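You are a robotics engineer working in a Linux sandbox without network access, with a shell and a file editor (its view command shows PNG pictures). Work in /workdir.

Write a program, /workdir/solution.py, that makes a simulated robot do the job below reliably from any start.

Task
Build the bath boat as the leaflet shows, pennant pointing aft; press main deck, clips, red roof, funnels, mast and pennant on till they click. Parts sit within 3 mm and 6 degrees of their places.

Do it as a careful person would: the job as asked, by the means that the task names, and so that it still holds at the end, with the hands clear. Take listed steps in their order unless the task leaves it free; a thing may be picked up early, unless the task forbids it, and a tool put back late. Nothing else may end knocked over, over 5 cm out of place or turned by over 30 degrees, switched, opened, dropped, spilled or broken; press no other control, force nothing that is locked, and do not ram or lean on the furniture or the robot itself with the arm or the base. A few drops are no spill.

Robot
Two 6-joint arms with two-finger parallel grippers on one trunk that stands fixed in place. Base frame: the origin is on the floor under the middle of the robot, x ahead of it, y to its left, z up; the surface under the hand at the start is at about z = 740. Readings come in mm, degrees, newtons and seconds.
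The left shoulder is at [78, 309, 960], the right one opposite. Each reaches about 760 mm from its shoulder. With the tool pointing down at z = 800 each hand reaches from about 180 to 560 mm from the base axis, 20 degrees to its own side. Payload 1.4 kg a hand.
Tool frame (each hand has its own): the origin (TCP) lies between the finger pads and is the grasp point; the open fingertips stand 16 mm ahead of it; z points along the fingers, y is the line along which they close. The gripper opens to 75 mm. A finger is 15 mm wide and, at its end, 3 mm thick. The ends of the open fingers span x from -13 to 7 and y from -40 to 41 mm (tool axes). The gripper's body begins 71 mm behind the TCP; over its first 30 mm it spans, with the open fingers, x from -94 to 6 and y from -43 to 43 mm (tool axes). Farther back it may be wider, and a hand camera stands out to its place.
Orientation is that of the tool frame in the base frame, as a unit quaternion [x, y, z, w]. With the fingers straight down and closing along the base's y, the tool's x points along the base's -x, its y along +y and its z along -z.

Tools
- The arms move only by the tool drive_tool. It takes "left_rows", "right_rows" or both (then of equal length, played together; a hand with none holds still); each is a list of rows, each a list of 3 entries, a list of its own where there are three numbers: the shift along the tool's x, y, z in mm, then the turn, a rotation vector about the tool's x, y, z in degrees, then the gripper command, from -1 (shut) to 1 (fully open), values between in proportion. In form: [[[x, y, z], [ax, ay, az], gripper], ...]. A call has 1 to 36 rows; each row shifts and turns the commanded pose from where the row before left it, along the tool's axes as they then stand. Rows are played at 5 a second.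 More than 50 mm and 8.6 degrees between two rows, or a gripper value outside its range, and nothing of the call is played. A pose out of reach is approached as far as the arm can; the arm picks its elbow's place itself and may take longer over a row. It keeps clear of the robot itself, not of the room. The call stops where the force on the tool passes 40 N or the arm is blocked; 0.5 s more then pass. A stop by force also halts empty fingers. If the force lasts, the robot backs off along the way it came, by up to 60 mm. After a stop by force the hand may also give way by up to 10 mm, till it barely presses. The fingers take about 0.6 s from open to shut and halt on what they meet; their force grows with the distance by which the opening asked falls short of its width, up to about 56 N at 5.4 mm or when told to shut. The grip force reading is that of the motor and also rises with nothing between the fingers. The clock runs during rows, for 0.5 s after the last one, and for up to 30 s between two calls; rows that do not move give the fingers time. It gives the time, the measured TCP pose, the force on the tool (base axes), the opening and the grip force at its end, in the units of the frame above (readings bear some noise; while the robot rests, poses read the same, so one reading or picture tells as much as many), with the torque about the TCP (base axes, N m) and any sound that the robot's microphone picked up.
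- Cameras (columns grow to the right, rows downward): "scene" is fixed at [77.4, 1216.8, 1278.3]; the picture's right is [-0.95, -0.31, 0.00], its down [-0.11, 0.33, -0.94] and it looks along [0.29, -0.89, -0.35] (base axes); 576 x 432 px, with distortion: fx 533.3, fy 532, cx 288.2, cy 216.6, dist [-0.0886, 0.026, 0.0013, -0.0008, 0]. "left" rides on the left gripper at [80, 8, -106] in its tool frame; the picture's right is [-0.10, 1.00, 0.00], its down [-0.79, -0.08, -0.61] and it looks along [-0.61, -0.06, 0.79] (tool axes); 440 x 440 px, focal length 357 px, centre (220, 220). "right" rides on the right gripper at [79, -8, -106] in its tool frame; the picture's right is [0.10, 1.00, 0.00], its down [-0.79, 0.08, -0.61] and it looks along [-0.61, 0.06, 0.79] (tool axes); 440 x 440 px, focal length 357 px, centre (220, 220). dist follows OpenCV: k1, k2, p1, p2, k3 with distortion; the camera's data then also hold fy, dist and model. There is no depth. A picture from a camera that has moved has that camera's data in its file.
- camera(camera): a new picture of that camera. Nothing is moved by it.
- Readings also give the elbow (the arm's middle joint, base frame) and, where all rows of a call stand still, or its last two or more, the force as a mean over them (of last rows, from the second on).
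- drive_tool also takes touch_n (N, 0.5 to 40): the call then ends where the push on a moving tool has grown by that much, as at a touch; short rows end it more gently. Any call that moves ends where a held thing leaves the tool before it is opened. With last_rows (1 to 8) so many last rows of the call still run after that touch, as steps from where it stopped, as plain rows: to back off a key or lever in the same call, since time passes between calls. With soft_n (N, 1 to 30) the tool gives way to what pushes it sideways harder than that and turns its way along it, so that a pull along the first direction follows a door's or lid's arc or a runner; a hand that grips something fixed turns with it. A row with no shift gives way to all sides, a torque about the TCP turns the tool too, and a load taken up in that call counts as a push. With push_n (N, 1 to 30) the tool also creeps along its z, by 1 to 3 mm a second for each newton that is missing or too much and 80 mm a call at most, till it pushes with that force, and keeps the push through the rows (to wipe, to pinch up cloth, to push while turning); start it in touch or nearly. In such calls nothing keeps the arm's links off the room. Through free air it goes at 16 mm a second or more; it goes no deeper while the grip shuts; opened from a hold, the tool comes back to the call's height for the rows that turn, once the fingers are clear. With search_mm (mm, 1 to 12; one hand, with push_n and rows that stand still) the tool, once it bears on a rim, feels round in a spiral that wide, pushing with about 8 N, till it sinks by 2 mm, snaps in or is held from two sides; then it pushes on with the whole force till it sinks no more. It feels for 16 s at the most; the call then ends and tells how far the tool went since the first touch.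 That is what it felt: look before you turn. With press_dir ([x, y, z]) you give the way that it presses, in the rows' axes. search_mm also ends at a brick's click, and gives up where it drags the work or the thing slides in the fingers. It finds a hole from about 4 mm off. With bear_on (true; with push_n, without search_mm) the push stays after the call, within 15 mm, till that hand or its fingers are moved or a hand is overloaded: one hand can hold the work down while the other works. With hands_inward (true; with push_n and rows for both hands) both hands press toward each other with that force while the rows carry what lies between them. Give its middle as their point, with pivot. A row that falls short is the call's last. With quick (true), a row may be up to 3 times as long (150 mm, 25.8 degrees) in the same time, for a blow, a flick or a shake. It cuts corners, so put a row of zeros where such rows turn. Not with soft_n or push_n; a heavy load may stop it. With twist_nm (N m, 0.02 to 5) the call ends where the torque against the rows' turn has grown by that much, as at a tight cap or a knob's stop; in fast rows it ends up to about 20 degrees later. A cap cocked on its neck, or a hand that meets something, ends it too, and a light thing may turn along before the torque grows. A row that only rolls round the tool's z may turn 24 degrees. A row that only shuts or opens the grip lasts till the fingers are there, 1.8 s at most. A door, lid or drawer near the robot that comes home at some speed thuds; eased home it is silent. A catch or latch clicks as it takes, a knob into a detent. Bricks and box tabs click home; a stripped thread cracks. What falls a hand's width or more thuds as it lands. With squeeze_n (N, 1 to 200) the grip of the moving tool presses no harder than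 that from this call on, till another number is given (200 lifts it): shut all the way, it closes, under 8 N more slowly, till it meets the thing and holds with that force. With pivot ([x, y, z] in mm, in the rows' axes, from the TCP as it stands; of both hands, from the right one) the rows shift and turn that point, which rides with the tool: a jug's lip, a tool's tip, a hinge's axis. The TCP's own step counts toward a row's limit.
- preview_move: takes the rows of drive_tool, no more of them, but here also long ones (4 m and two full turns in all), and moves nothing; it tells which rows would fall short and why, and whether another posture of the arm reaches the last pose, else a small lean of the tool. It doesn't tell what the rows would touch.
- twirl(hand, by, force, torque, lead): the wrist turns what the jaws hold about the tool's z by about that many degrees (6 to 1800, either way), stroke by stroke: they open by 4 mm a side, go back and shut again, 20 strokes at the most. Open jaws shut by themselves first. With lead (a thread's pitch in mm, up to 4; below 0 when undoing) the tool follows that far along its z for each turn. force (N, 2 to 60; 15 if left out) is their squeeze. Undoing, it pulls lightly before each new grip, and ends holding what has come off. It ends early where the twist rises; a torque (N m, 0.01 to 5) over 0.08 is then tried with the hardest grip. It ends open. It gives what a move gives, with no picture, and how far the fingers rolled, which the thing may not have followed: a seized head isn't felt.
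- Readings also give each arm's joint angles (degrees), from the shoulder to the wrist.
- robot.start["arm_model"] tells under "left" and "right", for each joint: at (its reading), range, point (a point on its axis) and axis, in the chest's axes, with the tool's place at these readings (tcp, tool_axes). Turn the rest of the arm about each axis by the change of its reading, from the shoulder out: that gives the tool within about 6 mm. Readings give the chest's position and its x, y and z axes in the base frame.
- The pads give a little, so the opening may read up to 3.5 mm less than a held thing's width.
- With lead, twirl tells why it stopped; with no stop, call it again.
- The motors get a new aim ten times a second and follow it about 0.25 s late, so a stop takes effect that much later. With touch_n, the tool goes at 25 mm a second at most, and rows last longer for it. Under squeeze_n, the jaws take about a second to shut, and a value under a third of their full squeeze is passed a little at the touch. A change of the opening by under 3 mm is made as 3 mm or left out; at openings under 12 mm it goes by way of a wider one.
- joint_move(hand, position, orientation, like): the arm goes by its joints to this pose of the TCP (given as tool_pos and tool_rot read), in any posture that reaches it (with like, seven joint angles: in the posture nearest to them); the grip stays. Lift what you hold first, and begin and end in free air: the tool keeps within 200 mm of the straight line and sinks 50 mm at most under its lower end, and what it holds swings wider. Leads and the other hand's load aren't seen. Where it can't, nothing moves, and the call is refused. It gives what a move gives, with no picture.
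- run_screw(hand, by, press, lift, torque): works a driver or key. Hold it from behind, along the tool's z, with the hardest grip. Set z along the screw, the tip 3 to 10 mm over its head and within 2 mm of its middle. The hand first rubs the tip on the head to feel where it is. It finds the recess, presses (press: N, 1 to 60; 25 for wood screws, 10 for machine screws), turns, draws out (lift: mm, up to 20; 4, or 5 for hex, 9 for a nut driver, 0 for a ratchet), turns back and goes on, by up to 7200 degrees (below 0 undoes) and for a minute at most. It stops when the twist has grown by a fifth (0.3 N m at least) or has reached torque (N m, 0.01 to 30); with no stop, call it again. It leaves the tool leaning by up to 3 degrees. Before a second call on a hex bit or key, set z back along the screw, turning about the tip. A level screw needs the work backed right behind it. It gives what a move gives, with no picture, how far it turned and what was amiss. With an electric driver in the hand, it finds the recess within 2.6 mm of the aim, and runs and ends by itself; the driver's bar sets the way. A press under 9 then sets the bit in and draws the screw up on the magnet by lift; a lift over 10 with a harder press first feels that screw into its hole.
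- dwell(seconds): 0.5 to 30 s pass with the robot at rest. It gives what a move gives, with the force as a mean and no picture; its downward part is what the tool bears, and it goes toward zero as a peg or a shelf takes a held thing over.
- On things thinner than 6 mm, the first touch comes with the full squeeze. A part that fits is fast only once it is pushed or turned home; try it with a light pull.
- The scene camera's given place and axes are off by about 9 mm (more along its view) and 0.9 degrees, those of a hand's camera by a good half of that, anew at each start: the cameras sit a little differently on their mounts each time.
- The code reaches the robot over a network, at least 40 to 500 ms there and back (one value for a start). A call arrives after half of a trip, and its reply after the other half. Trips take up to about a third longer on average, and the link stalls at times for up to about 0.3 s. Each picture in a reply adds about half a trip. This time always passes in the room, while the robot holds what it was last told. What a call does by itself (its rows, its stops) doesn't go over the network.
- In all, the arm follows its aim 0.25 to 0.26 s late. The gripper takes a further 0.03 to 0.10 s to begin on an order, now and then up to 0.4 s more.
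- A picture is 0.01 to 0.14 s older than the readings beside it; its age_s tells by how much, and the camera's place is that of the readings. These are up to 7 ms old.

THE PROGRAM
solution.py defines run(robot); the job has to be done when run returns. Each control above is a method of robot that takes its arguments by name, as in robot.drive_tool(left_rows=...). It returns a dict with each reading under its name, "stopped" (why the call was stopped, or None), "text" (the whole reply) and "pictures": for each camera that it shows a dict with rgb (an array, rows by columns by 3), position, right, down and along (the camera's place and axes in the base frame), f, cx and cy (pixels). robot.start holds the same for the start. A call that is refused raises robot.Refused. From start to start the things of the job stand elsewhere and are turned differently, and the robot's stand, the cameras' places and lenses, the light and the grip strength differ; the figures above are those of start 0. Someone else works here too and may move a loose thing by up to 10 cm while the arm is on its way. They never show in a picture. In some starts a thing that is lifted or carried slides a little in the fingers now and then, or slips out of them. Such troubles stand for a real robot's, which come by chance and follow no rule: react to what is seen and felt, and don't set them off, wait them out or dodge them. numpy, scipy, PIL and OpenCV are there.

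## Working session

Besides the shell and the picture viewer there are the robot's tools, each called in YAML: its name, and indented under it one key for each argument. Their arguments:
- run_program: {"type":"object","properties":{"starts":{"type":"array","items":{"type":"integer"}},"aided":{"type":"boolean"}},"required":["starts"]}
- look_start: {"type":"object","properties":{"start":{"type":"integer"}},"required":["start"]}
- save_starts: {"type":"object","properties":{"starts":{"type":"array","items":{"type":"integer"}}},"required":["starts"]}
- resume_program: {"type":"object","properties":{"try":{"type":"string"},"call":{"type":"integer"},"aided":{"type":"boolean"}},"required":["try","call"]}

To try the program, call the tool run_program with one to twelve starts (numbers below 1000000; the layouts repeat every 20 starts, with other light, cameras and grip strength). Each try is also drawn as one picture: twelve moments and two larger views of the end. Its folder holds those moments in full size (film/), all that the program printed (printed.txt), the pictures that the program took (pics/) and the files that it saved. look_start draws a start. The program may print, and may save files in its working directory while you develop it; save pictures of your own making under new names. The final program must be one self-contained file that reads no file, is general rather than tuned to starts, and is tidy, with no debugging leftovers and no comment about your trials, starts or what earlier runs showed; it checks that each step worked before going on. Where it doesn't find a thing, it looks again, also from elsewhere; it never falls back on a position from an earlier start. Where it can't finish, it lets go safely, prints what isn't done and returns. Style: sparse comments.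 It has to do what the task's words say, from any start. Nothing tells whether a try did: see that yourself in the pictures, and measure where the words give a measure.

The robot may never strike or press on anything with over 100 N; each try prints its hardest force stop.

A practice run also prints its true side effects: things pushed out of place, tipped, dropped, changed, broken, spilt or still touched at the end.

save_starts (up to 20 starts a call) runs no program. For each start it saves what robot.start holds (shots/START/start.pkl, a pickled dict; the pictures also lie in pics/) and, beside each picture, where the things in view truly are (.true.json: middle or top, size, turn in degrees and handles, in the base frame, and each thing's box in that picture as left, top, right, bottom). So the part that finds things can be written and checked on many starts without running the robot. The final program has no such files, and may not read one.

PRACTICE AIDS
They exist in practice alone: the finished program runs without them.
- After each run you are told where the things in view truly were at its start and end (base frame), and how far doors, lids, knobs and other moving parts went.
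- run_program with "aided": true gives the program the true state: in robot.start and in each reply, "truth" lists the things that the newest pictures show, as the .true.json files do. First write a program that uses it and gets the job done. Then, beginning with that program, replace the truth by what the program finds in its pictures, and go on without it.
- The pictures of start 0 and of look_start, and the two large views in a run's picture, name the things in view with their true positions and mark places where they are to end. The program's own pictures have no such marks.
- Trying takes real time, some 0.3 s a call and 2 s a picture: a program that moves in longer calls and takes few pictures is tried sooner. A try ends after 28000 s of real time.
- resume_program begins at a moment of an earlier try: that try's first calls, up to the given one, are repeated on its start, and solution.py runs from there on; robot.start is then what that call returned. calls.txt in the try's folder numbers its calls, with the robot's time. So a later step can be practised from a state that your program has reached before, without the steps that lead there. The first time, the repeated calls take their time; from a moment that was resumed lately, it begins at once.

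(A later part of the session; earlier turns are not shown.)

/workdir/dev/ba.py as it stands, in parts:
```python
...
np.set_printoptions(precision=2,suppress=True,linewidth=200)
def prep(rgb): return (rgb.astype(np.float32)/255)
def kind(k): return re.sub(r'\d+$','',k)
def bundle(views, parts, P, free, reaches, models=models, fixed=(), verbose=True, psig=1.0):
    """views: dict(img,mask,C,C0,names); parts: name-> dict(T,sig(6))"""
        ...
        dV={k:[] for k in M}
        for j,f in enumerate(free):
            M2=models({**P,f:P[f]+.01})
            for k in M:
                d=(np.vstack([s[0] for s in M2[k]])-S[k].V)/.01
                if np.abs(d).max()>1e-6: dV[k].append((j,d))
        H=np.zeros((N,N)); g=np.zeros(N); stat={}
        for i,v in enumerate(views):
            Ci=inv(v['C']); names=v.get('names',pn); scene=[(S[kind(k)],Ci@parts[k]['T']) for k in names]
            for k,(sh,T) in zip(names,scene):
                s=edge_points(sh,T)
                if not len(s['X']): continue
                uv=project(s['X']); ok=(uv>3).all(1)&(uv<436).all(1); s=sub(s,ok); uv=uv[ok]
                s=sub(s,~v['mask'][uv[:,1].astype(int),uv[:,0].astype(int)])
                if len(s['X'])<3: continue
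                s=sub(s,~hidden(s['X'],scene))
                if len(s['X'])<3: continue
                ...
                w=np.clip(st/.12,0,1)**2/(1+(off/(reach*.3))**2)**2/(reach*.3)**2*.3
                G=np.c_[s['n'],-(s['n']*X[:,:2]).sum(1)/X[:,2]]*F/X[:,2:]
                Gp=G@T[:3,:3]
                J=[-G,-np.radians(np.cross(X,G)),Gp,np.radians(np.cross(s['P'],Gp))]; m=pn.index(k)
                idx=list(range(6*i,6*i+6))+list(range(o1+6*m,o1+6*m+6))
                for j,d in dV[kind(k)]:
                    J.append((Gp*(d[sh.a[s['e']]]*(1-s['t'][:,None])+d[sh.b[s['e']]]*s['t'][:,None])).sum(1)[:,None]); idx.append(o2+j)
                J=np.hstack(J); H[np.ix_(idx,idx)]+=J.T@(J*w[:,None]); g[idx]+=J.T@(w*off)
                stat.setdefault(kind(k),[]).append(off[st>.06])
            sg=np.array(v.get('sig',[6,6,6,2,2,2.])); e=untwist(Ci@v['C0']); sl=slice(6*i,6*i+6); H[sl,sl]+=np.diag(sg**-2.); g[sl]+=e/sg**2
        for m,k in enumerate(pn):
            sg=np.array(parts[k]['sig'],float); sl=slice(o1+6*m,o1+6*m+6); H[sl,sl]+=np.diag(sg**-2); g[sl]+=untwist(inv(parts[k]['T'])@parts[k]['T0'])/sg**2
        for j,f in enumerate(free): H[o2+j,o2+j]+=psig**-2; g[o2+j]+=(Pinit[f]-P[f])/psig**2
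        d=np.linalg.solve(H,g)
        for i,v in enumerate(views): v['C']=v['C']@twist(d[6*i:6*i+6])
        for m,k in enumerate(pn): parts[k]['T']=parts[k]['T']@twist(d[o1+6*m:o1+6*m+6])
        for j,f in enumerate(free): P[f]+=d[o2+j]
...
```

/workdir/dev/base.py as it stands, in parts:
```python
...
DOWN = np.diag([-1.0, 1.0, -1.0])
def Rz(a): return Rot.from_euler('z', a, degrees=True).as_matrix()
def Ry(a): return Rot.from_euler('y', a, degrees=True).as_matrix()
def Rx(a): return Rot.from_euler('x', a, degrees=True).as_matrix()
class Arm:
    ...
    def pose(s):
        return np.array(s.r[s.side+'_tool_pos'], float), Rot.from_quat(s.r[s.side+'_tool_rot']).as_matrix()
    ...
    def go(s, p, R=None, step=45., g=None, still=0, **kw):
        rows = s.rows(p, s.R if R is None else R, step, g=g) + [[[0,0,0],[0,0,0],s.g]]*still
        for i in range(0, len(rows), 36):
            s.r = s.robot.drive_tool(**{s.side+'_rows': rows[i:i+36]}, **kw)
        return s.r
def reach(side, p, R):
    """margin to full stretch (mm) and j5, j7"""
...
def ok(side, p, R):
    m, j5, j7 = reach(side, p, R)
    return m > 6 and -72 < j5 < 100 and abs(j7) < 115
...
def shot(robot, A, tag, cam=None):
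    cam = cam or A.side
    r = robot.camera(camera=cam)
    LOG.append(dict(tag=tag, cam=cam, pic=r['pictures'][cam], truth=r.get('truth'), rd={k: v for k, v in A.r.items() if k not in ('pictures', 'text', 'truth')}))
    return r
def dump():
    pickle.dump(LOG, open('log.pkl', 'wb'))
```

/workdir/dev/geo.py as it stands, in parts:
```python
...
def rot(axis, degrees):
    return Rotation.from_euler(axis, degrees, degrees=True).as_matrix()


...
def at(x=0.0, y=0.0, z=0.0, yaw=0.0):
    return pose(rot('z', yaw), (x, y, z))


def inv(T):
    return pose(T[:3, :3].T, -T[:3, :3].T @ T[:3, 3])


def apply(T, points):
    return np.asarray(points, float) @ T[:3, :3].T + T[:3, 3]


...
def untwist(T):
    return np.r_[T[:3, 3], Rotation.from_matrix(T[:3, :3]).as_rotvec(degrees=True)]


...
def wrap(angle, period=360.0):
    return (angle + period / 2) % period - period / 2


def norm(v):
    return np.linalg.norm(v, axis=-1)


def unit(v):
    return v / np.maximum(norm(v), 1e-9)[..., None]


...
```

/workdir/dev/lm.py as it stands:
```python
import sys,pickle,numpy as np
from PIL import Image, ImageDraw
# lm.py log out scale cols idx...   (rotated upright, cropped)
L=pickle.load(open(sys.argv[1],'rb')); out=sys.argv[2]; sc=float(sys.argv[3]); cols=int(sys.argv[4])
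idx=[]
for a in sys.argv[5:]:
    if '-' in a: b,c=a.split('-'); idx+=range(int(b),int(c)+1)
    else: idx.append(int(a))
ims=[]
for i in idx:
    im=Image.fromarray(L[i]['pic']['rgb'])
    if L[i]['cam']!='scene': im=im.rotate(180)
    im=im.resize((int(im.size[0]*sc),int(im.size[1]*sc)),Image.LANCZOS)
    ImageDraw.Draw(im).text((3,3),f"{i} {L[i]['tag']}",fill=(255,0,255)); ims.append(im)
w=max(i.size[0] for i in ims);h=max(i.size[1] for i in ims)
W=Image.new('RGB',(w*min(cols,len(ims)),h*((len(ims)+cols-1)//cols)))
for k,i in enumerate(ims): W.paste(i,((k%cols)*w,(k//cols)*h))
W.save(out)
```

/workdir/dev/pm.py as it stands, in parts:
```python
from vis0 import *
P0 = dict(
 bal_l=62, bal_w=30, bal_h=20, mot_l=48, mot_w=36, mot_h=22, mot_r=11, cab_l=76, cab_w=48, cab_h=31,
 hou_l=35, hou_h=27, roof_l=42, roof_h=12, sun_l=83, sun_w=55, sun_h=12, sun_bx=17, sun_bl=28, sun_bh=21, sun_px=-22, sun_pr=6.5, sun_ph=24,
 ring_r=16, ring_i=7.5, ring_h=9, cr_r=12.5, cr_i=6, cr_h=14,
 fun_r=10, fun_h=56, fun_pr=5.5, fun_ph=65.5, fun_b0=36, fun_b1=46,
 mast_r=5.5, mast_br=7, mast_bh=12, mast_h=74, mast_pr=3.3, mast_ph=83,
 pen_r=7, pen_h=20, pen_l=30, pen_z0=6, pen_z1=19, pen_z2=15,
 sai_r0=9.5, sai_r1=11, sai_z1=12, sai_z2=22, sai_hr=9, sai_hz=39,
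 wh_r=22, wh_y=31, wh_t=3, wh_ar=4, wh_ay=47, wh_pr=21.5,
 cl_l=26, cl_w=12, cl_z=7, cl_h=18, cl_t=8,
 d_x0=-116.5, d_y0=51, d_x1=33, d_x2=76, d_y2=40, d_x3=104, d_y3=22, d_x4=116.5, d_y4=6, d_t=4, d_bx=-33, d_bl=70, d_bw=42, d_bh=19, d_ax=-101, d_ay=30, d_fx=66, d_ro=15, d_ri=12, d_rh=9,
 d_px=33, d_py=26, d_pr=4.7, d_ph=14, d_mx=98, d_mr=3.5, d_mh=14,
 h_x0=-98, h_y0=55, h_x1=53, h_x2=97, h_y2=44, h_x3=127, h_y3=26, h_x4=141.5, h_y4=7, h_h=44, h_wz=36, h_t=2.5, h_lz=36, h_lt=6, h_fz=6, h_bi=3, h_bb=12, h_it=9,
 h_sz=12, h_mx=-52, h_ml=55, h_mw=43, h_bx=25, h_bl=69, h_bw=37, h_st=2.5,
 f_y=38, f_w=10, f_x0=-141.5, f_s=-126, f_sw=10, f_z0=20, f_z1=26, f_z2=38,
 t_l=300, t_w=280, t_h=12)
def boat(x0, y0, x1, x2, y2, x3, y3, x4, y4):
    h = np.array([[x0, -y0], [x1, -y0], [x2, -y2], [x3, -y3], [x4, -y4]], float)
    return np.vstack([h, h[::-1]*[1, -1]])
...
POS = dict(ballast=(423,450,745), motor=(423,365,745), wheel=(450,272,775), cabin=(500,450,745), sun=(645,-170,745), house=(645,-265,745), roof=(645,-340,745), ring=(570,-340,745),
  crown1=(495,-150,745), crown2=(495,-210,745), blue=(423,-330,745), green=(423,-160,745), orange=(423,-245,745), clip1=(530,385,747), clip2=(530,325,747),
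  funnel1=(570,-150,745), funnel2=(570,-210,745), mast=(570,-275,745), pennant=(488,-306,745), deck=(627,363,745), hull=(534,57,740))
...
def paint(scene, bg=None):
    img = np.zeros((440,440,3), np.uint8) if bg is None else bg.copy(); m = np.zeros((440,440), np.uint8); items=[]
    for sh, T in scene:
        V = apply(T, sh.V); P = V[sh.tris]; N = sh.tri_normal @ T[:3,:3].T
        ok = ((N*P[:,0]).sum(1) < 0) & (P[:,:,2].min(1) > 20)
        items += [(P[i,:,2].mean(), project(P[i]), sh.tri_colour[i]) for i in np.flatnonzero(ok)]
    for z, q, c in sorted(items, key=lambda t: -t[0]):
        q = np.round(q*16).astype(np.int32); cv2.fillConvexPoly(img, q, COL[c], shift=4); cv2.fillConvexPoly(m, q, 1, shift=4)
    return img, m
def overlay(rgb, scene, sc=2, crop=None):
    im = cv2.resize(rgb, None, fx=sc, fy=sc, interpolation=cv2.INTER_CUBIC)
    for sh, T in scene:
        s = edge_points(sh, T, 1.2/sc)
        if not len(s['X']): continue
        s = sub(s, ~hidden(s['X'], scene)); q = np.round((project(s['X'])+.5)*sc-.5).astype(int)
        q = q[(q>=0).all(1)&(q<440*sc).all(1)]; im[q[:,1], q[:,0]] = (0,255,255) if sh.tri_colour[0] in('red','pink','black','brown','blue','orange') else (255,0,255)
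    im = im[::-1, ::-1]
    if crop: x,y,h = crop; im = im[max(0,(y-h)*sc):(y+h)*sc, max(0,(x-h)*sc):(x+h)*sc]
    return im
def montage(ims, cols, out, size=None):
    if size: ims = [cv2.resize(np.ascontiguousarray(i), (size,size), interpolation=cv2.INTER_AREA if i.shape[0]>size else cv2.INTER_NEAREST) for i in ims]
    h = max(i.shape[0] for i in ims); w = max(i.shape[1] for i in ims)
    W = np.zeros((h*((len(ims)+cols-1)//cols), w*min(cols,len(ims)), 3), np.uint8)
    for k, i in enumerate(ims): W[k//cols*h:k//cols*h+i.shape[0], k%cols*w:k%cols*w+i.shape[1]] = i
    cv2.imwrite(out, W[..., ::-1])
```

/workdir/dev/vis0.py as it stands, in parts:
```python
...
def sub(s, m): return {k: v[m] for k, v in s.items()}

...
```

run_program:
  starts: [0]

```text
start 0: the program ran to its end; ended at 82 s after 86 calls; force stops 0; side effects: none; picture: runs/006_start0/film.png
truly, at the start (base frame, mm): boat hull middle [522.0, 53.0, 762.0], turned -91.0 degrees; ballast weight middle [423.0, 450.0, 755.0], turned -90.0 degrees; clockwork motor middle [423.0, 365.0, 757.0], turned -90.0 degrees; paddle wheel middle [450.0, 272.0, 775.0], turned -90.0 degrees; saloon cabin middle [500.0, 450.0, 760.0], turned -90.0 degrees; sun deck middle [645.0, -170.0, 757.0], turned -90.0 degrees; wheelhouse middle [645.0, -265.0, 758.0], turned -90.0 degrees; life ring middle [570.0, -340.0, 749.0], turned -90.0 degrees; funnel crown middle [495.0, -150.0, 752.0], turned -90.0 degrees; funnel crown middle [495.0, -210.0, 752.0], turned -90.0 degrees; blue sailor middle [423.0, -330.0, 767.0], turned -90.0 degrees; green sailor middle [423.0, -160.0, 767.0], turned -90.0 degrees; orange sailor middle [423.0, -245.0, 767.0], turned -90.0 degrees; boat deck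 middle [627.0, 363.0, 755.0], turned -90.0 degrees; axle clip middle [530.0, 385.0, 756.0], turned -90.0 degrees; axle clip middle [530.0, 325.0, 756.0], turned -90.0 degrees
truly, at the end (base frame, mm): boat hull middle [522.0, 53.0, 762.0], turned -91.0 degrees; ballast weight middle [423.0, 450.0, 755.0], turned -90.0 degrees; clockwork motor middle [423.0, 365.0, 757.0], turned -90.0 degrees; paddle wheel middle [450.0, 272.0, 775.0], turned -90.0 degrees; saloon cabin middle [500.0, 450.0, 760.0], turned -90.0 degrees; sun deck middle [645.0, -170.0, 757.0], turned -90.0 degrees; wheelhouse middle [645.0, -265.0, 758.0], turned -90.0 degrees; life ring middle [570.0, -340.0, 749.0], turned -90.0 degrees; funnel crown middle [495.0, -150.0, 752.0], turned -90.0 degrees; funnel crown middle [495.0, -210.0, 752.0], turned -90.0 degrees; blue sailor middle [423.0, -330.0, 767.0], turned -90.0 degrees; green sailor middle [423.0, -160.0, 767.0], turned -90.0 degrees; orange sailor middle [423.0, -245.0, 767.0], turned -90.0 degrees; boat deck middle [627.0, 363.0, 755.0], turned -90.0 degrees; axle clip middle [530.0, 385.0, 756.0], turned -90.0 degrees; axle clip middle [530.0, 325.0, 756.0], turned -90.0 degrees
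 -0.5 -0.3  0.2 -0.8]
axis 1 [ 0.8  0.7  0.5  0.  -0.5 -0.2  0.3  0.8  1.1  0.7  0.9  0.8  0.6  0.4]
axis 2 [-0.1 -0.4 -0.2 -0.7 -1.2 -1.4 -0.6 -0.6 -0.3  0.2  0.   0.2 -0.5  0.1]
yaw [-0.2 -0.3 -0.  -0.5 -0.2  0.2  0.2  0.4  0.4  0.3  0.3]
down t63.1 [350.   99.9 791.5] err [1.  0.9 0.5] [0.1 0.1 0.4] F [-0.6, 0.0, 1.3] 
down t64.5 [349.  100.5 783.2] err [0.  1.5 0.2] [0.1 0.2 0.3] F [-2.4, 1.8, 0.0] 
down t65.9 [348.9 100.  775.2] err [-0.1  1.   0.2] [0.1 0.2 0.2] F [-0.2, -0.7, 0.9] 
touch t68.4 [349.7  99.5 759.9] err [ 0.7  0.5 19.9] [0.1 0.2 0.3] F [-0.2, -0.2, -1.4] stopped in row 10 (left hand): the force on the tool changed by as much as was asked; the commanded pose now lies on the row's line, as far along as the tool got
17.9]
left joints allow a turn about the tool's z of: [150.0, -90.0]
chest position: [-0.1, -0.3, 960.1]
chest axes: [[1.0, 0.0, 0.0], [0.0, 1.0, 0.0], [0.0, 0.0, 1.0]]
stopped in row 10 (left hand): the force on the tool changed by as much as was asked; the commanded pose now lies on the row's line, as far along as the tool got
still t69.2 [349.7  99.4 760.2] err [ 0.7  0.4 20.2] [0.1 0.2 0.3] F [2.3, -1.1, -1.1] 
up5 t70.4 [349.2  99.5 763.8] err [ 0.2  0.5 18.8] [0.1 0.2 0.2] F [0.4, 0.0, -1.8] 
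up5 t71.5 [349.5  99.4 769.5] err [ 0.5  0.4 19.5] [0.1 0.2 0.2] F [0.2, -0.9, -1.7] 
push t75.1 [349.7  99.2 755.1] err [0.7 0.2 5.1] [0.1 0.2 0.2] F [-0.5, 1.1, 12.7] 
.03, 0.01, -0.01]
right_opening: 75.1
right_gripper_force: 0.1
right_joint angles: [9.2, 12.7, 0.0, 108.9, 58.4, 90.0, 9.2]
right_elbow: [136.9, -287.0, 1217.9]
left joints allow a turn about the tool's z of: [150.0, -90.0]
chest position: [-0.2, -0.3, 960.1]
chest axes: [[1.0, 0.0, 0.0001], [0.0, 1.0, 0.0], [-0.0001, 0.0, 1.0]]
still t75.9 [349.6  99.2 755.1] err [0.6 0.2 5.1] [0.1 0.2 0.2] F [0.1, -0.7, 11.5] 
push t78.7 [348.4  99.5 753.8] err [-0.6  0.5  3.8] [0.1 0.8 0.2] F [2.3, 1.6, 26.1] 
up20 t80.1 [349.1  99.4 760.9] err [ 0.1  0.4 -9.1] [-0.3  0.3  0.3] F [3.2, -1.6, -2.1] 
up20 t81.4 [349.8  99.1 781.4] err [ 0.8  0.1 -8.6] [-0.2  0.3  0.3] F [0.3, -0.3, -1.7] 
{'stopped': None, 'text': "left hand would fall short: row 2 (row 2: the arm can't take that pose from this posture; short by 240.0 mm and 0.0 degrees; no clear posture reaches the last pose from here)", 'left hand would fall short': "row 2 (row 2: the arm can't take that pose from this posture; short by 240.0 mm and 0.0 degrees; no clear posture reaches the last pose from here)", 'pictures': {}}
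```

```bash
cd /workdir; head -c 1500 runs/006*/printed.txt; python3 dev/lm.py runs/006*/log.pkl /tmp/m.png 1.2 3 0 2 6
```

```text
 t6.0 [347.4 -21.5 885.7] err [ 2.4 -1.5  0.7] [-0.3  0.2 -0.2] F [-4.7, -3.4, -0.2] 
 t10.9 [301.1 -10.4 883.6] err [ 1.1 -0.4 -1.4] [-0.1  0.1  0.2] F [2.6, 3.1, 0.5] 
arrive t18.8 [350.5  98.9 799.6] err [ 0.5 -1.1 -0.4] [-0.2 -0.   0.1] F [-4.3, 0.8, 1.5] 
still t19.6 [350.1  98.8 799.3] err [ 0.1 -1.2 -0.7] [-0.2  0.1  0.1] F [-1.8, 0.8, 1.4] 
still t20.4 [350.2  98.8 799.3] err [ 0.2 -1.2 -0.7] [-0.2  0.1  0.1] F [-2.4, 1.4, 0.8] 
axis 0 [-0.1 -0.1  0.2  0.2 -0.3  0.7  0.   0.6  0.   0.4 -0.5 -0.3  0.2 -0.8]
axis 1 [ 0.8  0.7  0.5  0.  -0.5 -0.2  0.3  0.8  1.1  0.7  0.9  0.8  0.6  0.4]
axis 2 [-0.1 -0.4 -0.2 -0.7 -1.2 -1.4 -0.6 -0.6 -0.3  0.2  0.   0.2 -0.5  0.1]
yaw [-0.2 -0.3 -0.  -0.5 -0.2  0.2  0.2  0.4  0.4  0.3  0.3]
down t63.1 [350.   99.9 791.5] err [1.  0.9 0.5] [0.1 0.1 0.4] F [-0.6, 0.0, 1.3] 
down t64.5 [349.  100.5 783.2] err [0.  1.5 0.2] [0.1 0.2 0.3] F [-2.4, 1.8, 0.0] 
down t65.9 [348.9 100.  775.2] err [-0.1  1.   0.2] [0.1 0.2 0.2] F [-0.2, -0.7, 0.9] 
touch t68.4 [349.7  99.5 759.9] err [ 0.7  0.5 19.9] [0.1 0.2 0.3] F [-0.2, -0.2, -1.4] stopped in row 10 (left hand): the force on the tool changed by as much as was asked; the commanded pose now lies on the row's line, as far along as the tool got
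17.9]
left joints allow a turn about the tool's z of: [150.0, -90.0]
chest position: [-0.1, -0.3, 960.1]
chest axes: [[1.0, 0.0, 0.0], [0.0, 1.0, 0.0], [0.0, 0.0, 1.0]]
stopped in row 10 (left hand): the force on the tool changed by as much as was asked; the
```

View /tmp/m.png

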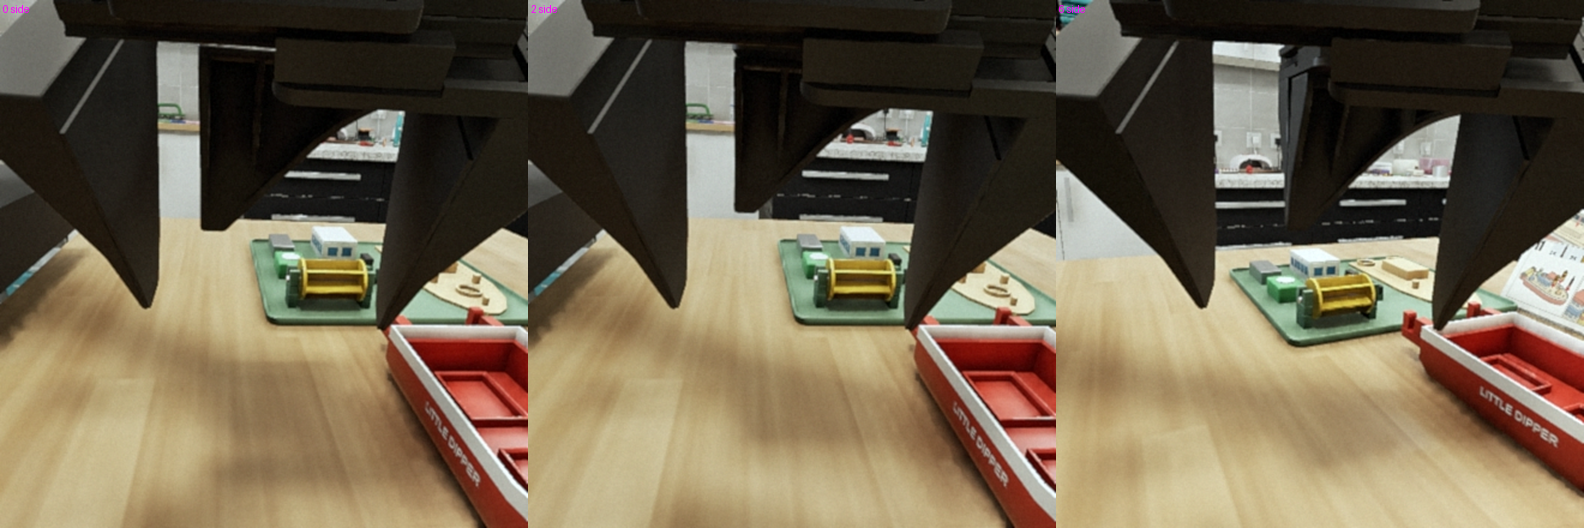

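```bash
cd /workdir
cat dev/base.py > solution.py; cat >> solution.py <<'E'
def run(robot):
    rng = np.random.default_rng(int(robot.start['pictures']['scene']['f']*10))
    T = dict(left=[(423, 420), (440, 300), (520, 350), (500, 450), (620, 420), (620, 300), (525, 170), (525, 150), (525, 100), (525, 60), (525, 20), (460, 380), (525, 120), (580, 360)],
             right=[(525, -50), (525, 0), (525, 40), (423, -180), (423, -300), (490, -300), (495, -180), (570, -180), (570, -310), (640, -310), (640, -200), (480, -260), (525, -20), (450, -240)])
    for side in ('left', 'right'):
        A = Arm(robot, side)
        p0, R0 = A.p.copy(), A.R.copy()
        A.go([280, 200 if side == 'left' else -200, 900], Ry(10) @ DOWN)
        for g in (1, 0, -1):
            A.go(A.p, g=g, still=3); shot(robot, A, 'grip')
        A.g = 1
        for x, y in T[side]:
            for k in range(300):
                R = Rz(rng.uniform(-80, 80)) @ Ry(-rng.uniform(-5, 32)) @ Rx(rng.uniform(-5, 5)) @ DOWN
                z = rng.uniform(850 if side == 'right' else 830, 900)
                cam = R @ [80, 0, -106.]
                dirn = R @ np.array([-0.42, 0, 0.9])
                p = np.array([x, y, 760.]) - dirn*((z + cam[2] - 760)/-dirn[2]) - cam
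                if side == 'right' and p[2] < 865 and p[0] > 500: continue
                if ok(side, p, R) and reach(side, p, R)[0] > 12:
                    A.p, A.R = A.pose()
                    r = A.go(p, R, step=30)
                    shot(robot, A, 'view')
                    break
        A.p, A.R = A.pose()
        A.go([A.p[0] - 60, A.p[1], 920]); A.go(p0, R0)
    dump()
E
```

```text
(no output)
```

run_program:
  starts: [0,2,4,9,10]
  aided: true

```text
start 0: the program ran to its end; ended at 85 s after 74 calls; force stops 0; side effects: none; picture: runs/007_start0/film.png
truly, at the start (base frame, mm): boat hull middle [522.0, 53.0, 762.0], turned -91.0 degrees; ballast weight middle [423.0, 450.0, 755.0], turned -90.0 degrees; clockwork motor middle [423.0, 365.0, 757.0], turned -90.0 degrees; paddle wheel middle [450.0, 272.0, 775.0], turned -90.0 degrees; saloon cabin middle [500.0, 450.0, 760.0], turned -90.0 degrees; sun deck middle [645.0, -170.0, 757.0], turned -90.0 degrees; wheelhouse middle [645.0, -265.0, 758.0], turned -90.0 degrees; life ring middle [570.0, -340.0, 749.0], turned -90.0 degrees; funnel crown middle [495.0, -150.0, 752.0], turned -90.0 degrees; funnel crown middle [495.0, -210.0, 752.0], turned -90.0 degrees; blue sailor middle [423.0, -330.0, 767.0], turned -90.0 degrees; green sailor middle [423.0, -160.0, 767.0], turned -90.0 degrees; orange sailor middle [423.0, -245.0, 767.0], turned -90.0 degrees; boat deck middle [627.0, 363.0, 755.0], turned -90.0 degrees; axle clip middle [530.0, 385.0, 756.0], turned -90.0 degrees; axle clip middle [530.0, 325.0, 756.0], turned -90.0 degrees
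truly, at the end (base frame, mm): boat hull middle [522.0, 53.0, 762.0], turned -91.0 degrees; ballast weight middle [423.0, 450.0, 755.0], turned -90.0 degrees; clockwork motor middle [423.0, 365.0, 757.0], turned -90.0 degrees; paddle wheel middle [450.0, 272.0, 775.0], turned -90.0 degrees; saloon cabin middle [500.0, 450.0, 760.0], turned -90.0 degrees; sun deck middle [645.0, -170.0, 757.0], turned -90.0 degrees; wheelhouse middle [645.0, -265.0, 758.0], turned -90.0 degrees; life ring middle [570.0, -340.0, 749.0], turned -90.0 degrees; funnel crown middle [495.0, -150.0, 752.0], turned -90.0 degrees; funnel crown middle [495.0, -210.0, 752.0], turned -90.0 degrees; blue sailor middle [423.0, -330.0, 767.0], turned -90.0 degrees; green sailor middle [423.0, -160.0, 767.0], turned -90.0 degrees; orange sailor middle [423.0, -245.0, 767.0], turned -90.0 degrees; boat deck middle [627.0, 363.0, 755.0], turned -90.0 degrees; axle clip middle [530.0, 385.0, 756.0], turned -90.0 degrees; axle clip middle [530.0, 325.0, 756.0], turned -90.0 degrees

start 2: the program ran to its end; ended at 88 s after 74 calls; force stops 0; side effects: none; picture: runs/007_start2/film.png
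truly, at the start (base frame, mm): boat hull middle [567.0, 56.0, 762.0], turned -96.0 degrees; ballast weight middle [423.0, 450.0, 755.0], turned -90.0 degrees; clockwork motor middle [423.0, 365.0, 757.0], turned -90.0 degrees; paddle wheel middle [450.0, 272.0, 775.0], turned -90.0 degrees; saloon cabin middle [500.0, 450.0, 760.0], turned -90.0 degrees; sun deck middle [645.0, -170.0, 757.0], turned -90.0 degrees; wheelhouse middle [645.0, -265.0, 758.0], turned -90.0 degrees; life ring middle [570.0, -340.0, 749.0], turned -90.0 degrees; funnel crown middle [495.0, -150.0, 752.0], turned -90.0 degrees; funnel crown middle [495.0, -210.0, 752.0], turned -90.0 degrees; green sailor middle [423.0, -160.0, 767.0], turned -90.0 degrees; orange sailor middle [423.0, -245.0, 767.0], turned -90.0 degrees; boat deck middle [627.0, 363.0, 755.0], turned -90.0 degrees; axle clip middle [530.0, 385.0, 756.0], turned -90.0 degrees; axle clip middle [530.0, 325.0, 756.0], turned -90.0 degrees; wheelhouse roof middle [645.0, -340.0, 751.0], turned -90.0 degrees
truly, at the end (base frame, mm): boat hull middle [567.0, 56.0, 762.0], turned -96.0 degrees; ballast weight middle [423.0, 450.0, 755.0], turned -90.0 degrees; clockwork motor middle [423.0, 365.0, 757.0], turned -90.0 degrees; paddle wheel middle [450.0, 272.0, 775.0], turned -90.0 degrees; saloon cabin middle [500.0, 450.0, 760.0], turned -90.0 degrees; sun deck middle [645.0, -170.0, 757.0], turned -90.0 degrees; wheelhouse middle [645.0, -265.0, 758.0], turned -90.0 degrees; life ring middle [570.0, -340.0, 749.0], turned -90.0 degrees; funnel crown middle [495.0, -150.0, 752.0], turned -90.0 degrees; funnel crown middle [495.0, -210.0, 752.0], turned -90.0 degrees; green sailor middle [423.0, -160.0, 767.0], turned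 -90.0 degrees; orange sailor middle [423.0, -245.0, 767.0], turned -90.0 degrees; boat deck middle [627.0, 363.0, 755.0], turned -90.0 degrees; axle clip middle [530.0, 385.0, 756.0], turned -90.0 degrees; axle clip middle [530.0, 325.0, 756.0], turned -90.0 degrees; wheelhouse roof middle [645.0, -340.0, 751.0], turned -90.0 degrees

start 4: the program ran to its end; ended at 97 s after 74 calls; force stops 0; side effects: none; picture: runs/007_start4/film.png
truly, at the start (base frame, mm): boat hull middle [525.0, 50.0, 762.0], turned -91.0 degrees; ballast weight middle [423.0, 450.0, 755.0], turned -90.0 degrees; clockwork motor middle [423.0, 365.0, 757.0], turned -90.0 degrees; paddle wheel middle [450.0, 272.0, 775.0], turned -90.0 degrees; saloon cabin middle [500.0, 450.0, 760.0], turned -90.0 degrees; sun deck middle [645.0, -170.0, 757.0], turned -90.0 degrees; wheelhouse middle [645.0, -265.0, 758.0], turned -90.0 degrees; life ring middle [570.0, -340.0, 749.0], turned -90.0 degrees; funnel crown middle [495.0, -150.0, 752.0], turned -90.0 degrees; funnel crown middle [495.0, -210.0, 752.0], turned -90.0 degrees; blue sailor middle [423.0, -330.0, 767.0], turned -90.0 degrees; green sailor middle [423.0, -160.0, 767.0], turned -90.0 degrees; orange sailor middle [423.0, -245.0, 767.0], turned -90.0 degrees; boat deck middle [627.0, 363.0, 755.0], turned -90.0 degrees; axle clip middle [530.0, 385.0, 756.0], turned -90.0 degrees; axle clip middle [530.0, 325.0, 756.0], turned -90.0 degrees
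truly, at the end (base frame, mm): boat hull middle [525.0, 50.0, 762.0], turned -91.0 degrees; ballast weight middle [423.0, 450.0, 755.0], turned -90.0 degrees; clockwork motor middle [423.0, 365.0, 757.0], turned -90.0 degrees; paddle wheel middle [450.0, 272.0, 775.0], turned -90.0 degrees; saloon cabin middle [500.0, 450.0, 760.0], turned -90.0 degrees; sun deck middle [645.0, -170.0, 757.0], turned -90.0 degrees; wheelhouse middle [645.0, -265.0, 758.0], turned -90.0 degrees; life ring middle [570.0, -340.0, 749.0], turned -90.0 degrees; funnel crown middle [495.0, -150.0, 752.0], turned -90.0 degrees; funnel crown middle [495.0, -210.0, 752.0], turned -90.0 degrees; blue sailor middle [423.0, -330.0, 767.0], turned -90.0 degrees; green sailor middle [423.0, -160.0, 767.0], turned -90.0 degrees; orange sailor middle [423.0, -245.0, 767.0], turned -90.0 degrees; boat deck middle [627.0, 363.0, 755.0], turned -90.0 degrees; axle clip middle [530.0, 385.0, 756.0], turned -90.0 degrees; axle clip middle [530.0, 325.0, 756.0], turned -90.0 degrees

start 9: the program ran to its end; ended at 83 s after 74 calls; force stops 0; side effects: none; picture: runs/007_start9/film.png
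truly, at the start (base frame, mm): boat hull middle [555.0, 66.0, 762.0], turned -87.0 degrees; ballast weight middle [423.0, 450.0, 755.0], turned -90.0 degrees; clockwork motor middle [423.0, 365.0, 757.0], turned -90.0 degrees; paddle wheel middle [450.0, 272.0, 775.0], turned -90.0 degrees; saloon cabin middle [500.0, 450.0, 760.0], turned -90.0 degrees; sun deck middle [645.0, -170.0, 757.0], turned -90.0 degrees; wheelhouse middle [645.0, -265.0, 758.0], turned -90.0 degrees; life ring middle [570.0, -340.0, 749.0], turned -90.0 degrees; funnel crown middle [495.0, -150.0, 752.0], turned -90.0 degrees; funnel crown middle [495.0, -210.0, 752.0], turned -90.0 degrees; blue sailor middle [423.0, -330.0, 767.0], turned -90.0 degrees; green sailor middle [423.0, -160.0, 767.0], turned -90.0 degrees; orange sailor middle [423.0, -245.0, 767.0], turned -90.0 degrees; boat deck middle [627.0, 363.0, 755.0], turned -90.0 degrees; axle clip middle [530.0, 385.0, 756.0], turned -90.0 degrees; axle clip middle [530.0, 325.0, 756.0], turned -90.0 degrees
truly, at the end (base frame, mm): boat hull middle [555.0, 66.0, 762.0], turned -87.0 degrees; ballast weight middle [423.0, 450.0, 755.0], turned -90.0 degrees; clockwork motor middle [423.0, 365.0, 757.0], turned -90.0 degrees; paddle wheel middle [450.0, 272.0, 775.0], turned -90.0 degrees; saloon cabin middle [500.0, 450.0, 760.0], turned -90.0 degrees; sun deck middle [645.0, -170.0, 757.0], turned -90.0 degrees; wheelhouse middle [645.0, -265.0, 758.0], turned -90.0 degrees; life ring middle [570.0, -340.0, 749.0], turned -90.0 degrees; funnel crown middle [495.0, -150.0, 752.0], turned -90.0 degrees; funnel crown middle [495.0, -210.0, 752.0], turned -90.0 degrees; blue sailor middle [423.0, -330.0, 767.0], turned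 -90.0 degrees; green sailor middle [423.0, -160.0, 767.0], turned -90.0 degrees; orange sailor middle [423.0, -245.0, 767.0], turned -90.0 degrees; boat deck middle [627.0, 363.0, 755.0], turned -90.0 degrees; axle clip middle [530.0, 385.0, 756.0], turned -90.0 degrees; axle clip middle [530.0, 325.0, 756.0], turned -90.0 degrees

start 10: the program ran to its end; ended at 90 s after 74 calls; force stops 0; side effects: none; picture: runs/007_start10/film.png
truly, at the start (base frame, mm): boat hull middle [547.0, 62.0, 762.0], turned -82.0 degrees; ballast weight middle [423.0, 450.0, 755.0], turned -90.0 degrees; clockwork motor middle [423.0, 365.0, 757.0], turned -90.0 degrees; paddle wheel middle [450.0, 272.0, 775.0], turned -90.0 degrees; saloon cabin middle [500.0, 450.0, 760.0], turned -90.0 degrees; sun deck middle [645.0, -170.0, 757.0], turned -90.0 degrees; wheelhouse middle [645.0, -265.0, 758.0], turned -90.0 degrees; life ring middle [570.0, -340.0, 749.0], turned -90.0 degrees; funnel crown middle [495.0, -150.0, 752.0], turned -90.0 degrees; funnel crown middle [495.0, -210.0, 752.0], turned -90.0 degrees; blue sailor middle [423.0, -330.0, 767.0], turned -90.0 degrees; green sailor middle [423.0, -160.0, 767.0], turned -90.0 degrees; orange sailor middle [423.0, -245.0, 767.0], turned -90.0 degrees; boat deck middle [627.0, 363.0, 755.0], turned -90.0 degrees; axle clip middle [530.0, 385.0, 756.0], turned -90.0 degrees; axle clip middle [530.0, 325.0, 756.0], turned -90.0 degrees
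truly, at the end (base frame, mm): boat hull middle [547.0, 62.0, 762.0], turned -82.0 degrees; ballast weight middle [423.0, 450.0, 755.0], turned -90.0 degrees; clockwork motor middle [423.0, 365.0, 757.0], turned -90.0 degrees; paddle wheel middle [450.0, 272.0, 775.0], turned -90.0 degrees; saloon cabin middle [500.0, 450.0, 760.0], turned -90.0 degrees; sun deck middle [645.0, -170.0, 757.0], turned -90.0 degrees; wheelhouse middle [645.0, -265.0, 758.0], turned -90.0 degrees; life ring middle [570.0, -340.0, 749.0], turned -90.0 degrees; funnel crown middle [495.0, -150.0, 752.0], turned -90.0 degrees; funnel crown middle [495.0, -210.0, 752.0], turned -90.0 degrees; blue sailor middle [423.0, -330.0, 767.0], turned -90.0 degrees; green sailor middle [423.0, -160.0, 767.0], turned -90.0 degrees; orange sailor middle [423.0, -245.0, 767.0], turned -90.0 degrees; boat deck middle [627.0, 363.0, 755.0], turned -90.0 degrees; axle clip middle [530.0, 385.0, 756.0], turned -90.0 degrees; axle clip middle [530.0, 325.0, 756.0], turned -90.0 degrees
```

```bash
cd /workdir; ls runs
```

```text
002_start1
003_start0
004_start1
005_start3
006_start0
007_start0
007_start10
007_start2
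007_start4
007_start9
```

```bash
cd /workdir/dev; cat > vis.py <<'E'
from geo import *

# Hue and its tolerance in degrees, then the ranges of saturation and of value.
PALETTE = {
    'red': (5, 10, 0.5, 1.0, 0.15, 1.0),
    'orange': (28, 8, 0.68, 1.0, 0.35, 1.0),
    'brown': (22, 9, 0.5, 0.9, 0.2, 0.7),
    'skin': (28, 10, 0.3, 0.8, 0.3, 1.0),
    'tan': (42, 7, 0.2, 0.6, 0.45, 1.0),
    'yellow': (49, 8, 0.55, 1.0, 0.35, 1.0),
    'green': (130, 18, 0.47, 1.0, 0.15, 1.0),
    'blue': (210, 14, 0.45, 1.0, 0.15, 1.0),
    'pink': (330, 16, 0.25, 0.8, 0.35, 1.0),
    'white': (0, 999, 0.0, 0.14, 0.55, 1.0),
    'grey': (0, 999, 0.0, 0.16, 0.3, 0.9),
    'black': (0, 999, 0.0, 1.0, 0.0, 0.27),
    'tray': (135, 25, 0.12, 0.42, 0.25, 1.0),
}
COLOURS = list(PALETTE)
FOCAL, MIDDLE, SIDE = 356.8, 219.5, 440
GAMMA = 1.5


class Shape:
    """Triangles and edges of a union of solids."""

    def __init__(self, *solids):
        points, tris, edges = [], [], []
        for V, faces, bevel in solids:
            base, sides = sum(map(len, points)), {}
            points.append(V)
            for face, colour in faces:
                normal = unit(np.cross(V[face], np.roll(V[face], -1, 0)).sum(0))
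                tris += [(base + np.array([face[0], a, b]), normal, COLOURS.index(colour))
                         for a, b in zip(face[1:], face[2:])]
                for a, b in zip(face, face[1:] + face[:1]):
                    sides[a, b] = normal, colour
            edges += [(base + a, base + b, *sides[a, b], *sides[b, a], bevel) for a, b in sides if a < b]
        self.V = np.vstack(points)
        self.tris, self.normals, self.colours = map(np.array, zip(*tris))
        self.a, self.b, self.n1, c1, self.n2, c2, self.bevel = map(np.array, zip(*edges))
        self.crease = ((self.n1 * self.n2).sum(1) < 0.82) | (c1 != c2)
        self.centre = (self.V.min(0) + self.V.max(0)) / 2
        self.radius = norm(self.V - self.centre).max()


def project(X):
    return X[..., :2] / np.maximum(X[..., 2:], 1.0) * FOCAL + MIDDLE


def rays(uv):
    return np.concatenate([(uv - MIDDLE) / FOCAL, np.ones_like(uv[..., :1])], -1)


def in_frame(uv, border=4):
    return ((uv >= border) & (uv <= SIDE - 1 - border)).all(-1)


def cast(uv, scene):
    """Depth, normal, colour and owner of the nearest surface at each pixel; scene maps names to (shape, pose)."""
    D = rays(uv)
    depth, normal = np.full(len(D), 1e5), np.zeros((len(D), 3))
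    colour, owner = np.full(len(D), -1), np.full(len(D), '', object)
    for name, (shape, T) in scene.items():
        V = apply(T, shape.V)
        q = project(V)
        near = np.flatnonzero((uv >= q.min(0)).all(1) & (uv <= q.max(0)).all(1) & (depth > V[:, 2].min()))
        if not len(near):
            continue
        N = shape.normals @ T[:3, :3].T
        d = (N * V[shape.tris[:, 0]]).sum(1)
        front = np.flatnonzero(d < 0)
        P = V[shape.tris[front]]
        W, ray = np.cross(P, np.roll(P, -1, 1)).astype(np.float32), D[near].astype(np.float32)
        i, j = np.nonzero((ray @ W[:, 0].T <= 0) & (ray @ W[:, 1].T <= 0) & (ray @ W[:, 2].T <= 0))
        i, j = near[i], front[j]
        z = d[j] / np.minimum((D[i] * N[j]).sum(1), -1e-9)
        order = np.argsort(-z)
        order = order[z[order] < depth[i[order]]]
        i, j = i[order], j[order]
        depth[i], normal[i], colour[i], owner[i] = z[order], N[j], shape.colours[j], name
    return depth, normal, colour, owner


def edge_points(shape, T, step):
    """Points on the outline and the creases: in the part's frame, with their normals in the picture."""
    eye = inv(T)[:3, 3]
    A, B = shape.V[shape.a], shape.V[shape.b]
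    ray = unit(eye - (A + B) / 2)
    f1, f2 = (shape.n1 * ray).sum(1), (shape.n2 * ray).sum(1)
    rim = (f1 > 0) != (f2 > 0)
    a, b = apply(T, A), apply(T, B)
    use = (rim | (shape.crease & (np.minimum(f1, f2) > 0.1))) & (np.minimum(a[:, 2], b[:, 2]) > 15)
    length = np.minimum(norm(project(a) - project(b)), 900) * use
    count = np.diff(np.r_[0, np.round(np.cumsum(length) / step)]).astype(int)
    e = np.repeat(np.arange(len(A)), count)
    t = (np.arange(len(e)) - np.repeat(np.cumsum(count) - count, count) + 0.5) / count[e]
    P = A[e] + t[:, None] * (B - A)[e]
    mid = unit(shape.n1 + shape.n2)[e]
    side = unit(np.cross((B - A)[e], eye - P))
    side *= np.sign((side * mid).sum(1) + 1e-9)[:, None]
    half = np.maximum((mid * shape.n1[e]).sum(1), 0.5)[:, None]
    P = P + shape.bevel[e, None] * (np.where(rim[e, None], side, mid) - mid / half)
    return {'P': P, 'n': unit((side @ T[:3, :3].T)[:, :2]), 'e': e, 't': t}


def pick(table, rows):
    return {key: value[rows] for key, value in table.items()}


def visible_edges(name, scene, up, step=3.0, gap=1.8):
    """The edge points of one thing that show, with what is expected on their two sides."""
    shape, T = scene[name]
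    s = edge_points(shape, T, step)
    s = pick(s, in_frame(project(apply(T, s['P']))))
    X = apply(T, s['P'])
    uv = project(X)
    hits = cast(np.vstack([uv, uv - gap * s['n'], uv + gap * s['n']]), scene)
    depth, normal, colour, owner = (h.reshape(3, len(X), *h.shape[1:]) for h in hits)
    ahead = X[:, 2] - depth
    facing = np.abs((normal[0] * unit(X)).sum(1))
    shows = ahead[0] * np.maximum(facing, 0.25) < 0.7 + shape.bevel.max() * 0.5
    shows &= ~((owner[1:] != name) & (ahead[1:] > 4)).any(0) & (owner[1:] == name).any(0)
    flat = (colour[1] == colour[2]) & ((normal[1] * normal[2]).sum(1) > 0.9)
    shows &= ~(flat & (np.abs(depth[1] - depth[2]) < 5))
    s.update(inner=colour[1], outer=colour[2], flat=flat, rise=(normal[2] - normal[1]) @ up,
             outline=(owner[1] == name) & (owner[2] != name))
    return pick(s, shows)


class Picture:
    def __init__(self, rgb):
        image = rgb.astype(np.float32) / 255
        self.image = image ** GAMMA
        h, s, v = cv2.split(cv2.cvtColor(cv2.GaussianBlur(image, (0, 0), 0.7), cv2.COLOR_RGB2HSV))

        def within(x, low, high, soft):
            return np.exp(-0.5 * (np.maximum(np.maximum(low - x, x - high), 0) / soft) ** 2)

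        self.like = np.array([within(wrap(h - hue), -span, span, 5) * within(s, s0, s1, 0.06) * within(v, v0, v1, 0.06)
                              for hue, span, s0, s1, v0, v1 in PALETTE.values()])

    def likeness(self, colour, uv):
        q = np.clip(np.round(uv), 0, SIDE - 1).astype(int)
        return self.like[colour, q[..., 1], q[..., 0]]

    def match(self, s, uv, reach):
        """Offset to the most fitting edge along each normal, and how good that edge is."""
        k = np.arange(-reach - 2, reach + 2.01, 0.5)
        line = uv[:, None] + k[:, None] * s['n'][:, None]
        across = (s['n'][:, ::-1] * [1, -1])[:, None]
        profile = sum(cv2.remap(self.image, (line + o * across).astype(np.float32), None, cv2.INTER_CUBIC,
                                borderMode=cv2.BORDER_REPLICATE) for o in (-1, 0, 1)) / 3
        change = profile[:, 5:-3] - profile[:, 3:-5]
        slope = norm(change)
        contrast = slope / (norm(profile[:, 4:-4]) + 0.25)
        inner, outer = s['inner'][:, None], s['outer'][:, None]
        own, other = self.likeness(inner, line), self.likeness(outer, line)
        before = np.where(inner < 0, 1 - 0.7 * other[:, :-8], own[:, :-8])
        after = np.where(outer < 0, 1 - 0.7 * own[:, 8:], other[:, 8:])
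        wrong_way = (inner == outer) & (np.abs(s['rise']) > 0.5)[:, None] & (change.sum(2) * s['rise'][:, None] < 0)
        good = np.minimum(contrast / 0.1, np.sqrt(contrast / 0.1)) * (0.25 + 0.75 * before) * (0.25 + 0.75 * after)
        good *= np.where(wrong_way, 0.3, 1.0)
        k = k[4:-4]
        peak = (slope[:, 1:-1] >= slope[:, :-2]) & (slope[:, 1:-1] > slope[:, 2:])
        score = peak * (good * np.exp(-0.5 * (k / (0.7 * reach)) ** 2))[:, 1:-1]
        i, j = np.arange(len(uv)), score.argmax(1) + 1
        left, top, right = slope[i, j - 1], slope[i, j], slope[i, j + 1]
        fine = np.clip(0.5 * (left - right) / np.minimum(left - 2 * top + right, -1e-6), -1, 1)
        return k[j] + 0.5 * fine, np.minimum(good[i, j], 1.0) * peak[i, j - 1]
E
python3 - <<'E'
s=open('pm.py').read()
s=s.replace("from vis0 import *","from vis import *")
a=s.index("P0 = dict("); b=s.index("def boat(")
s=s[:a]+'''P0 = dict(
 bal_l=62, bal_w=30, bal_h=20, mot_l=48, mot_w=36, mot_h=22, mot_r=11.5, cab_l=76.4, cab_w=48.4, cab_h=31,
 hou_l=35.3, hou_h=27, roof_l=42.2, roof_h=11.6, sun_l=83, sun_w=55.2, sun_h=11.6, sun_bx=20, sun_bl=26.5, sun_bh=21.4, sun_px=-22, sun_pr=6.7, sun_ph=24,
 ring_r=16.2, ring_i=7.7, ring_h=9, cr_r=12.4, cr_i=6.3, cr_h=13.6,
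 fun_r=10, fun_h=55.6, fun_pr=5.5, fun_ph=65, fun_b0=35.6, fun_b1=45.6,
 mast_r=5.7, mast_br=7.8, mast_bh=12, mast_h=70, mast_pr=3.3, mast_ph=82,
 pen_r=7, pen_h=18, pen_l=30, pen_z0=5, pen_z1=16, pen_z2=14,
 sai_r0=10.4, sai_r1=11, sai_z1=14, sai_z2=23, sai_hr=9.5, sai_hz=39.3,
 wh_r=22, wh_y=33, wh_t=3, wh_ar=4, wh_ay=47, wh_pr=21,
 cl_l=26, cl_w=12, cl_z=7, cl_h=18, cl_t=8,
 d_x0=-116.7, d_y0=51, d_x1=33, d_x2=76.5, d_y2=40.3, d_x3=105.5, d_y3=22, d_x4=116.7, d_y4=6.6, d_t=5, d_bx=-32, d_bl=68, d_bw=40.5, d_bh=21, d_ax=-100.5, d_ay=30, d_fx=65.5, d_ro=14.3, d_ri=12, d_rh=10,
 d_px=33.3, d_py=28, d_pr=4.8, d_ph=16.6, d_mx=98.7, d_mr=3.4, d_mh=15.6,
 h_x0=-98.5, h_y0=55, h_x1=54, h_x2=97.6, h_y2=44, h_x3=128.4, h_y3=25, h_x4=141.3, h_y4=8, h_h=44, h_wz=35, h_t=2.5, h_lz=35, h_lt=5, h_fz=6, h_bi=4, h_bb=10, h_it=8,
 h_sz=12, h_mx=-53, h_ml=55, h_mw=43, h_bx=30, h_bl=69, h_bw=37, h_st=2.5,
 f_y=40, f_w=10, f_x0=-141.3, f_s=-127, f_sw=9.5, f_z0=15, f_z1=24, f_z2=40,
 t_l=300, t_w=280, t_h=12)
'''+s[b:]
s=s.replace("N = sh.tri_normal @","N = sh.normals @").replace("sh.tri_colour[i]) for","COLOURS[sh.colours[i]]) for")
a=s.index("def overlay("); b=s.index("def montage(")
s=s[:a]+'''def overlay(rgb, scene, sc=2, crop=None, names=None):
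    im = cv2.resize(rgb, None, fx=sc, fy=sc, interpolation=cv2.INTER_CUBIC)
    for k, (sh, T) in scene.items():
        if names and k not in names: continue
        s = visible_edges(k, scene, np.zeros(3), 1.2/sc, 0.5)
        q = np.round((project(apply(T, s['P']))+.5)*sc-.5).astype(int)
        im[q[:,1], q[:,0]] = (0,255,255) if COLOURS[sh.colours[0]] in('red','pink','black','brown','blue','orange') else (255,0,255)
    im = im[::-1, ::-1]
    if crop: x,y,h = crop; x=int(np.clip(x,h,440-h)); y=int(np.clip(y,h,440-h)); im = im[(y-h)*sc:(y+h)*sc, (x-h)*sc:(x+h)*sc]
    return im
'''+s[b:]
open('pm.py','w').write(s)
s=open('ba.py').read()
a=s.index("            Ci=inv(v['C'])"); b=s.index("                G=np.c_")
s=s[:a]+'''            Ci=inv(v['C']); names=v.get('names',pn); scene={k:(S[kind(k)],Ci@parts[k]['T']) for k in names}; pic=Picture(v['rgb']); up=Ci[:3,2]
            scene={k:x for k,x in scene.items() if in_frame(project(apply(x[1],x[0].V))).any()}
            for k,(sh,T) in scene.items():
                s=visible_edges(k,scene,up,4.)
                uv=project(apply(T,s['P'])); s=pick(s,~v['mask'][uv[:,1].astype(int),uv[:,0].astype(int)])
                if len(s['P'])<3: continue
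                X=apply(T,s['P']); uv=project(X); off,st=pic.match(s,uv,reach)
                w=st**2/(1+(off/(reach*.35))**2)**2/(reach*.35)**2*.3
'''+s[b:]
s=s.replace("off[st>.06]","off[st>.3]").replace("def prep(rgb): return (rgb.astype(np.float32)/255)\n","").replace("re.sub(r'\\d+$','',k)","re.sub(r'[\\d_]+$','',k)")
open('ba.py','w').write(s)
E
cat > ba3.py <<'E'
from kin0 import *
L=pickle.load(open('../runs/005_start3/log.pkl','rb')); cams,mask=pickle.load(open('cams0.pkl','rb')); pred=pickle.load(open('pred.pkl','rb'))
POS['pennant']=(480,-303,745); POS['wheel']=(450,272,774)
parts={k:dict(T=at(*v,-90),sig=[.3,.3,.02,.02,.02,.3]) for k,v in POS.items()}
for k in('pennant','mast','funnel1','funnel2'): parts[k]['sig']=[5,5,.02,.02,.02,1]
parts['hull']['sig']=parts['deck']['sig']=[.1,.3,.02,.02,.02,.3]
parts['wheel']['sig'][4]=10; parts['wheel']['sig'][2]=1;parts['wheel']['T']=parts['wheel']['T']@pose(rot('y',-15))
views=[dict(i=i,rgb=L[i]['pic']['rgb'],mask=mask[L[i]['cam']],C=pred[i],C0=pred[i],sig=[3,3,3,1,1,1]) for i in pred if L[i]['tag']!='grip']
P=dict(P0)
bundle(views,parts,P,[],[12,10,8,6,5,4,3])
S=bundle(views,parts,P,list(P),[4,4,3,3,2,2,2],psig=1)
print({k:round(float(v),1) for k,v in P.items() if abs(v-P0[k])>.25})
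for k in('pennant','wheel','hull','deck'): print(k,untwist(inv(parts[k]['T0'])@parts[k]['T']))
pickle.dump((views,parts,P),open('ba3.pkl','wb'))
V={v['i']:v for v in views}
montage([overlay(L[i]['pic']['rgb'],{k:(S[kind(k)],inv(V[i]['C'])@p['T']) for k,p in parts.items()},2,c) for i,c in ((31,(290,280,120)),(39,(170,250,120)),(26,(150,330,120)),(30,(250,270,120)),(12,(220,280,120)),(60,(200,330,120)))],3,'/tmp/m.png')
E
time python3 ba3.py
```

```text
Traceback (most recent call last):
  File "/workdir/dev/ba3.py", line 10, in <module>
    bundle(views,parts,P,[],[12,10,8,6,5,4,3])
    ~~~~~~^^^^^^^^^^^^^^^^^^^^^^^^^^^^^^^^^^^^
  File "/workdir/dev/ba.py", line 27, in bundle
    G=np.c_[s['n'],-(s['n']*X[:,:2]).sum(1)/X[:,2]]*F/X[:,2:]
                                                    ^
NameError: name 'F' is not defined

real	0m0.580s
user	0m0.556s
sys	0m0.114s
```

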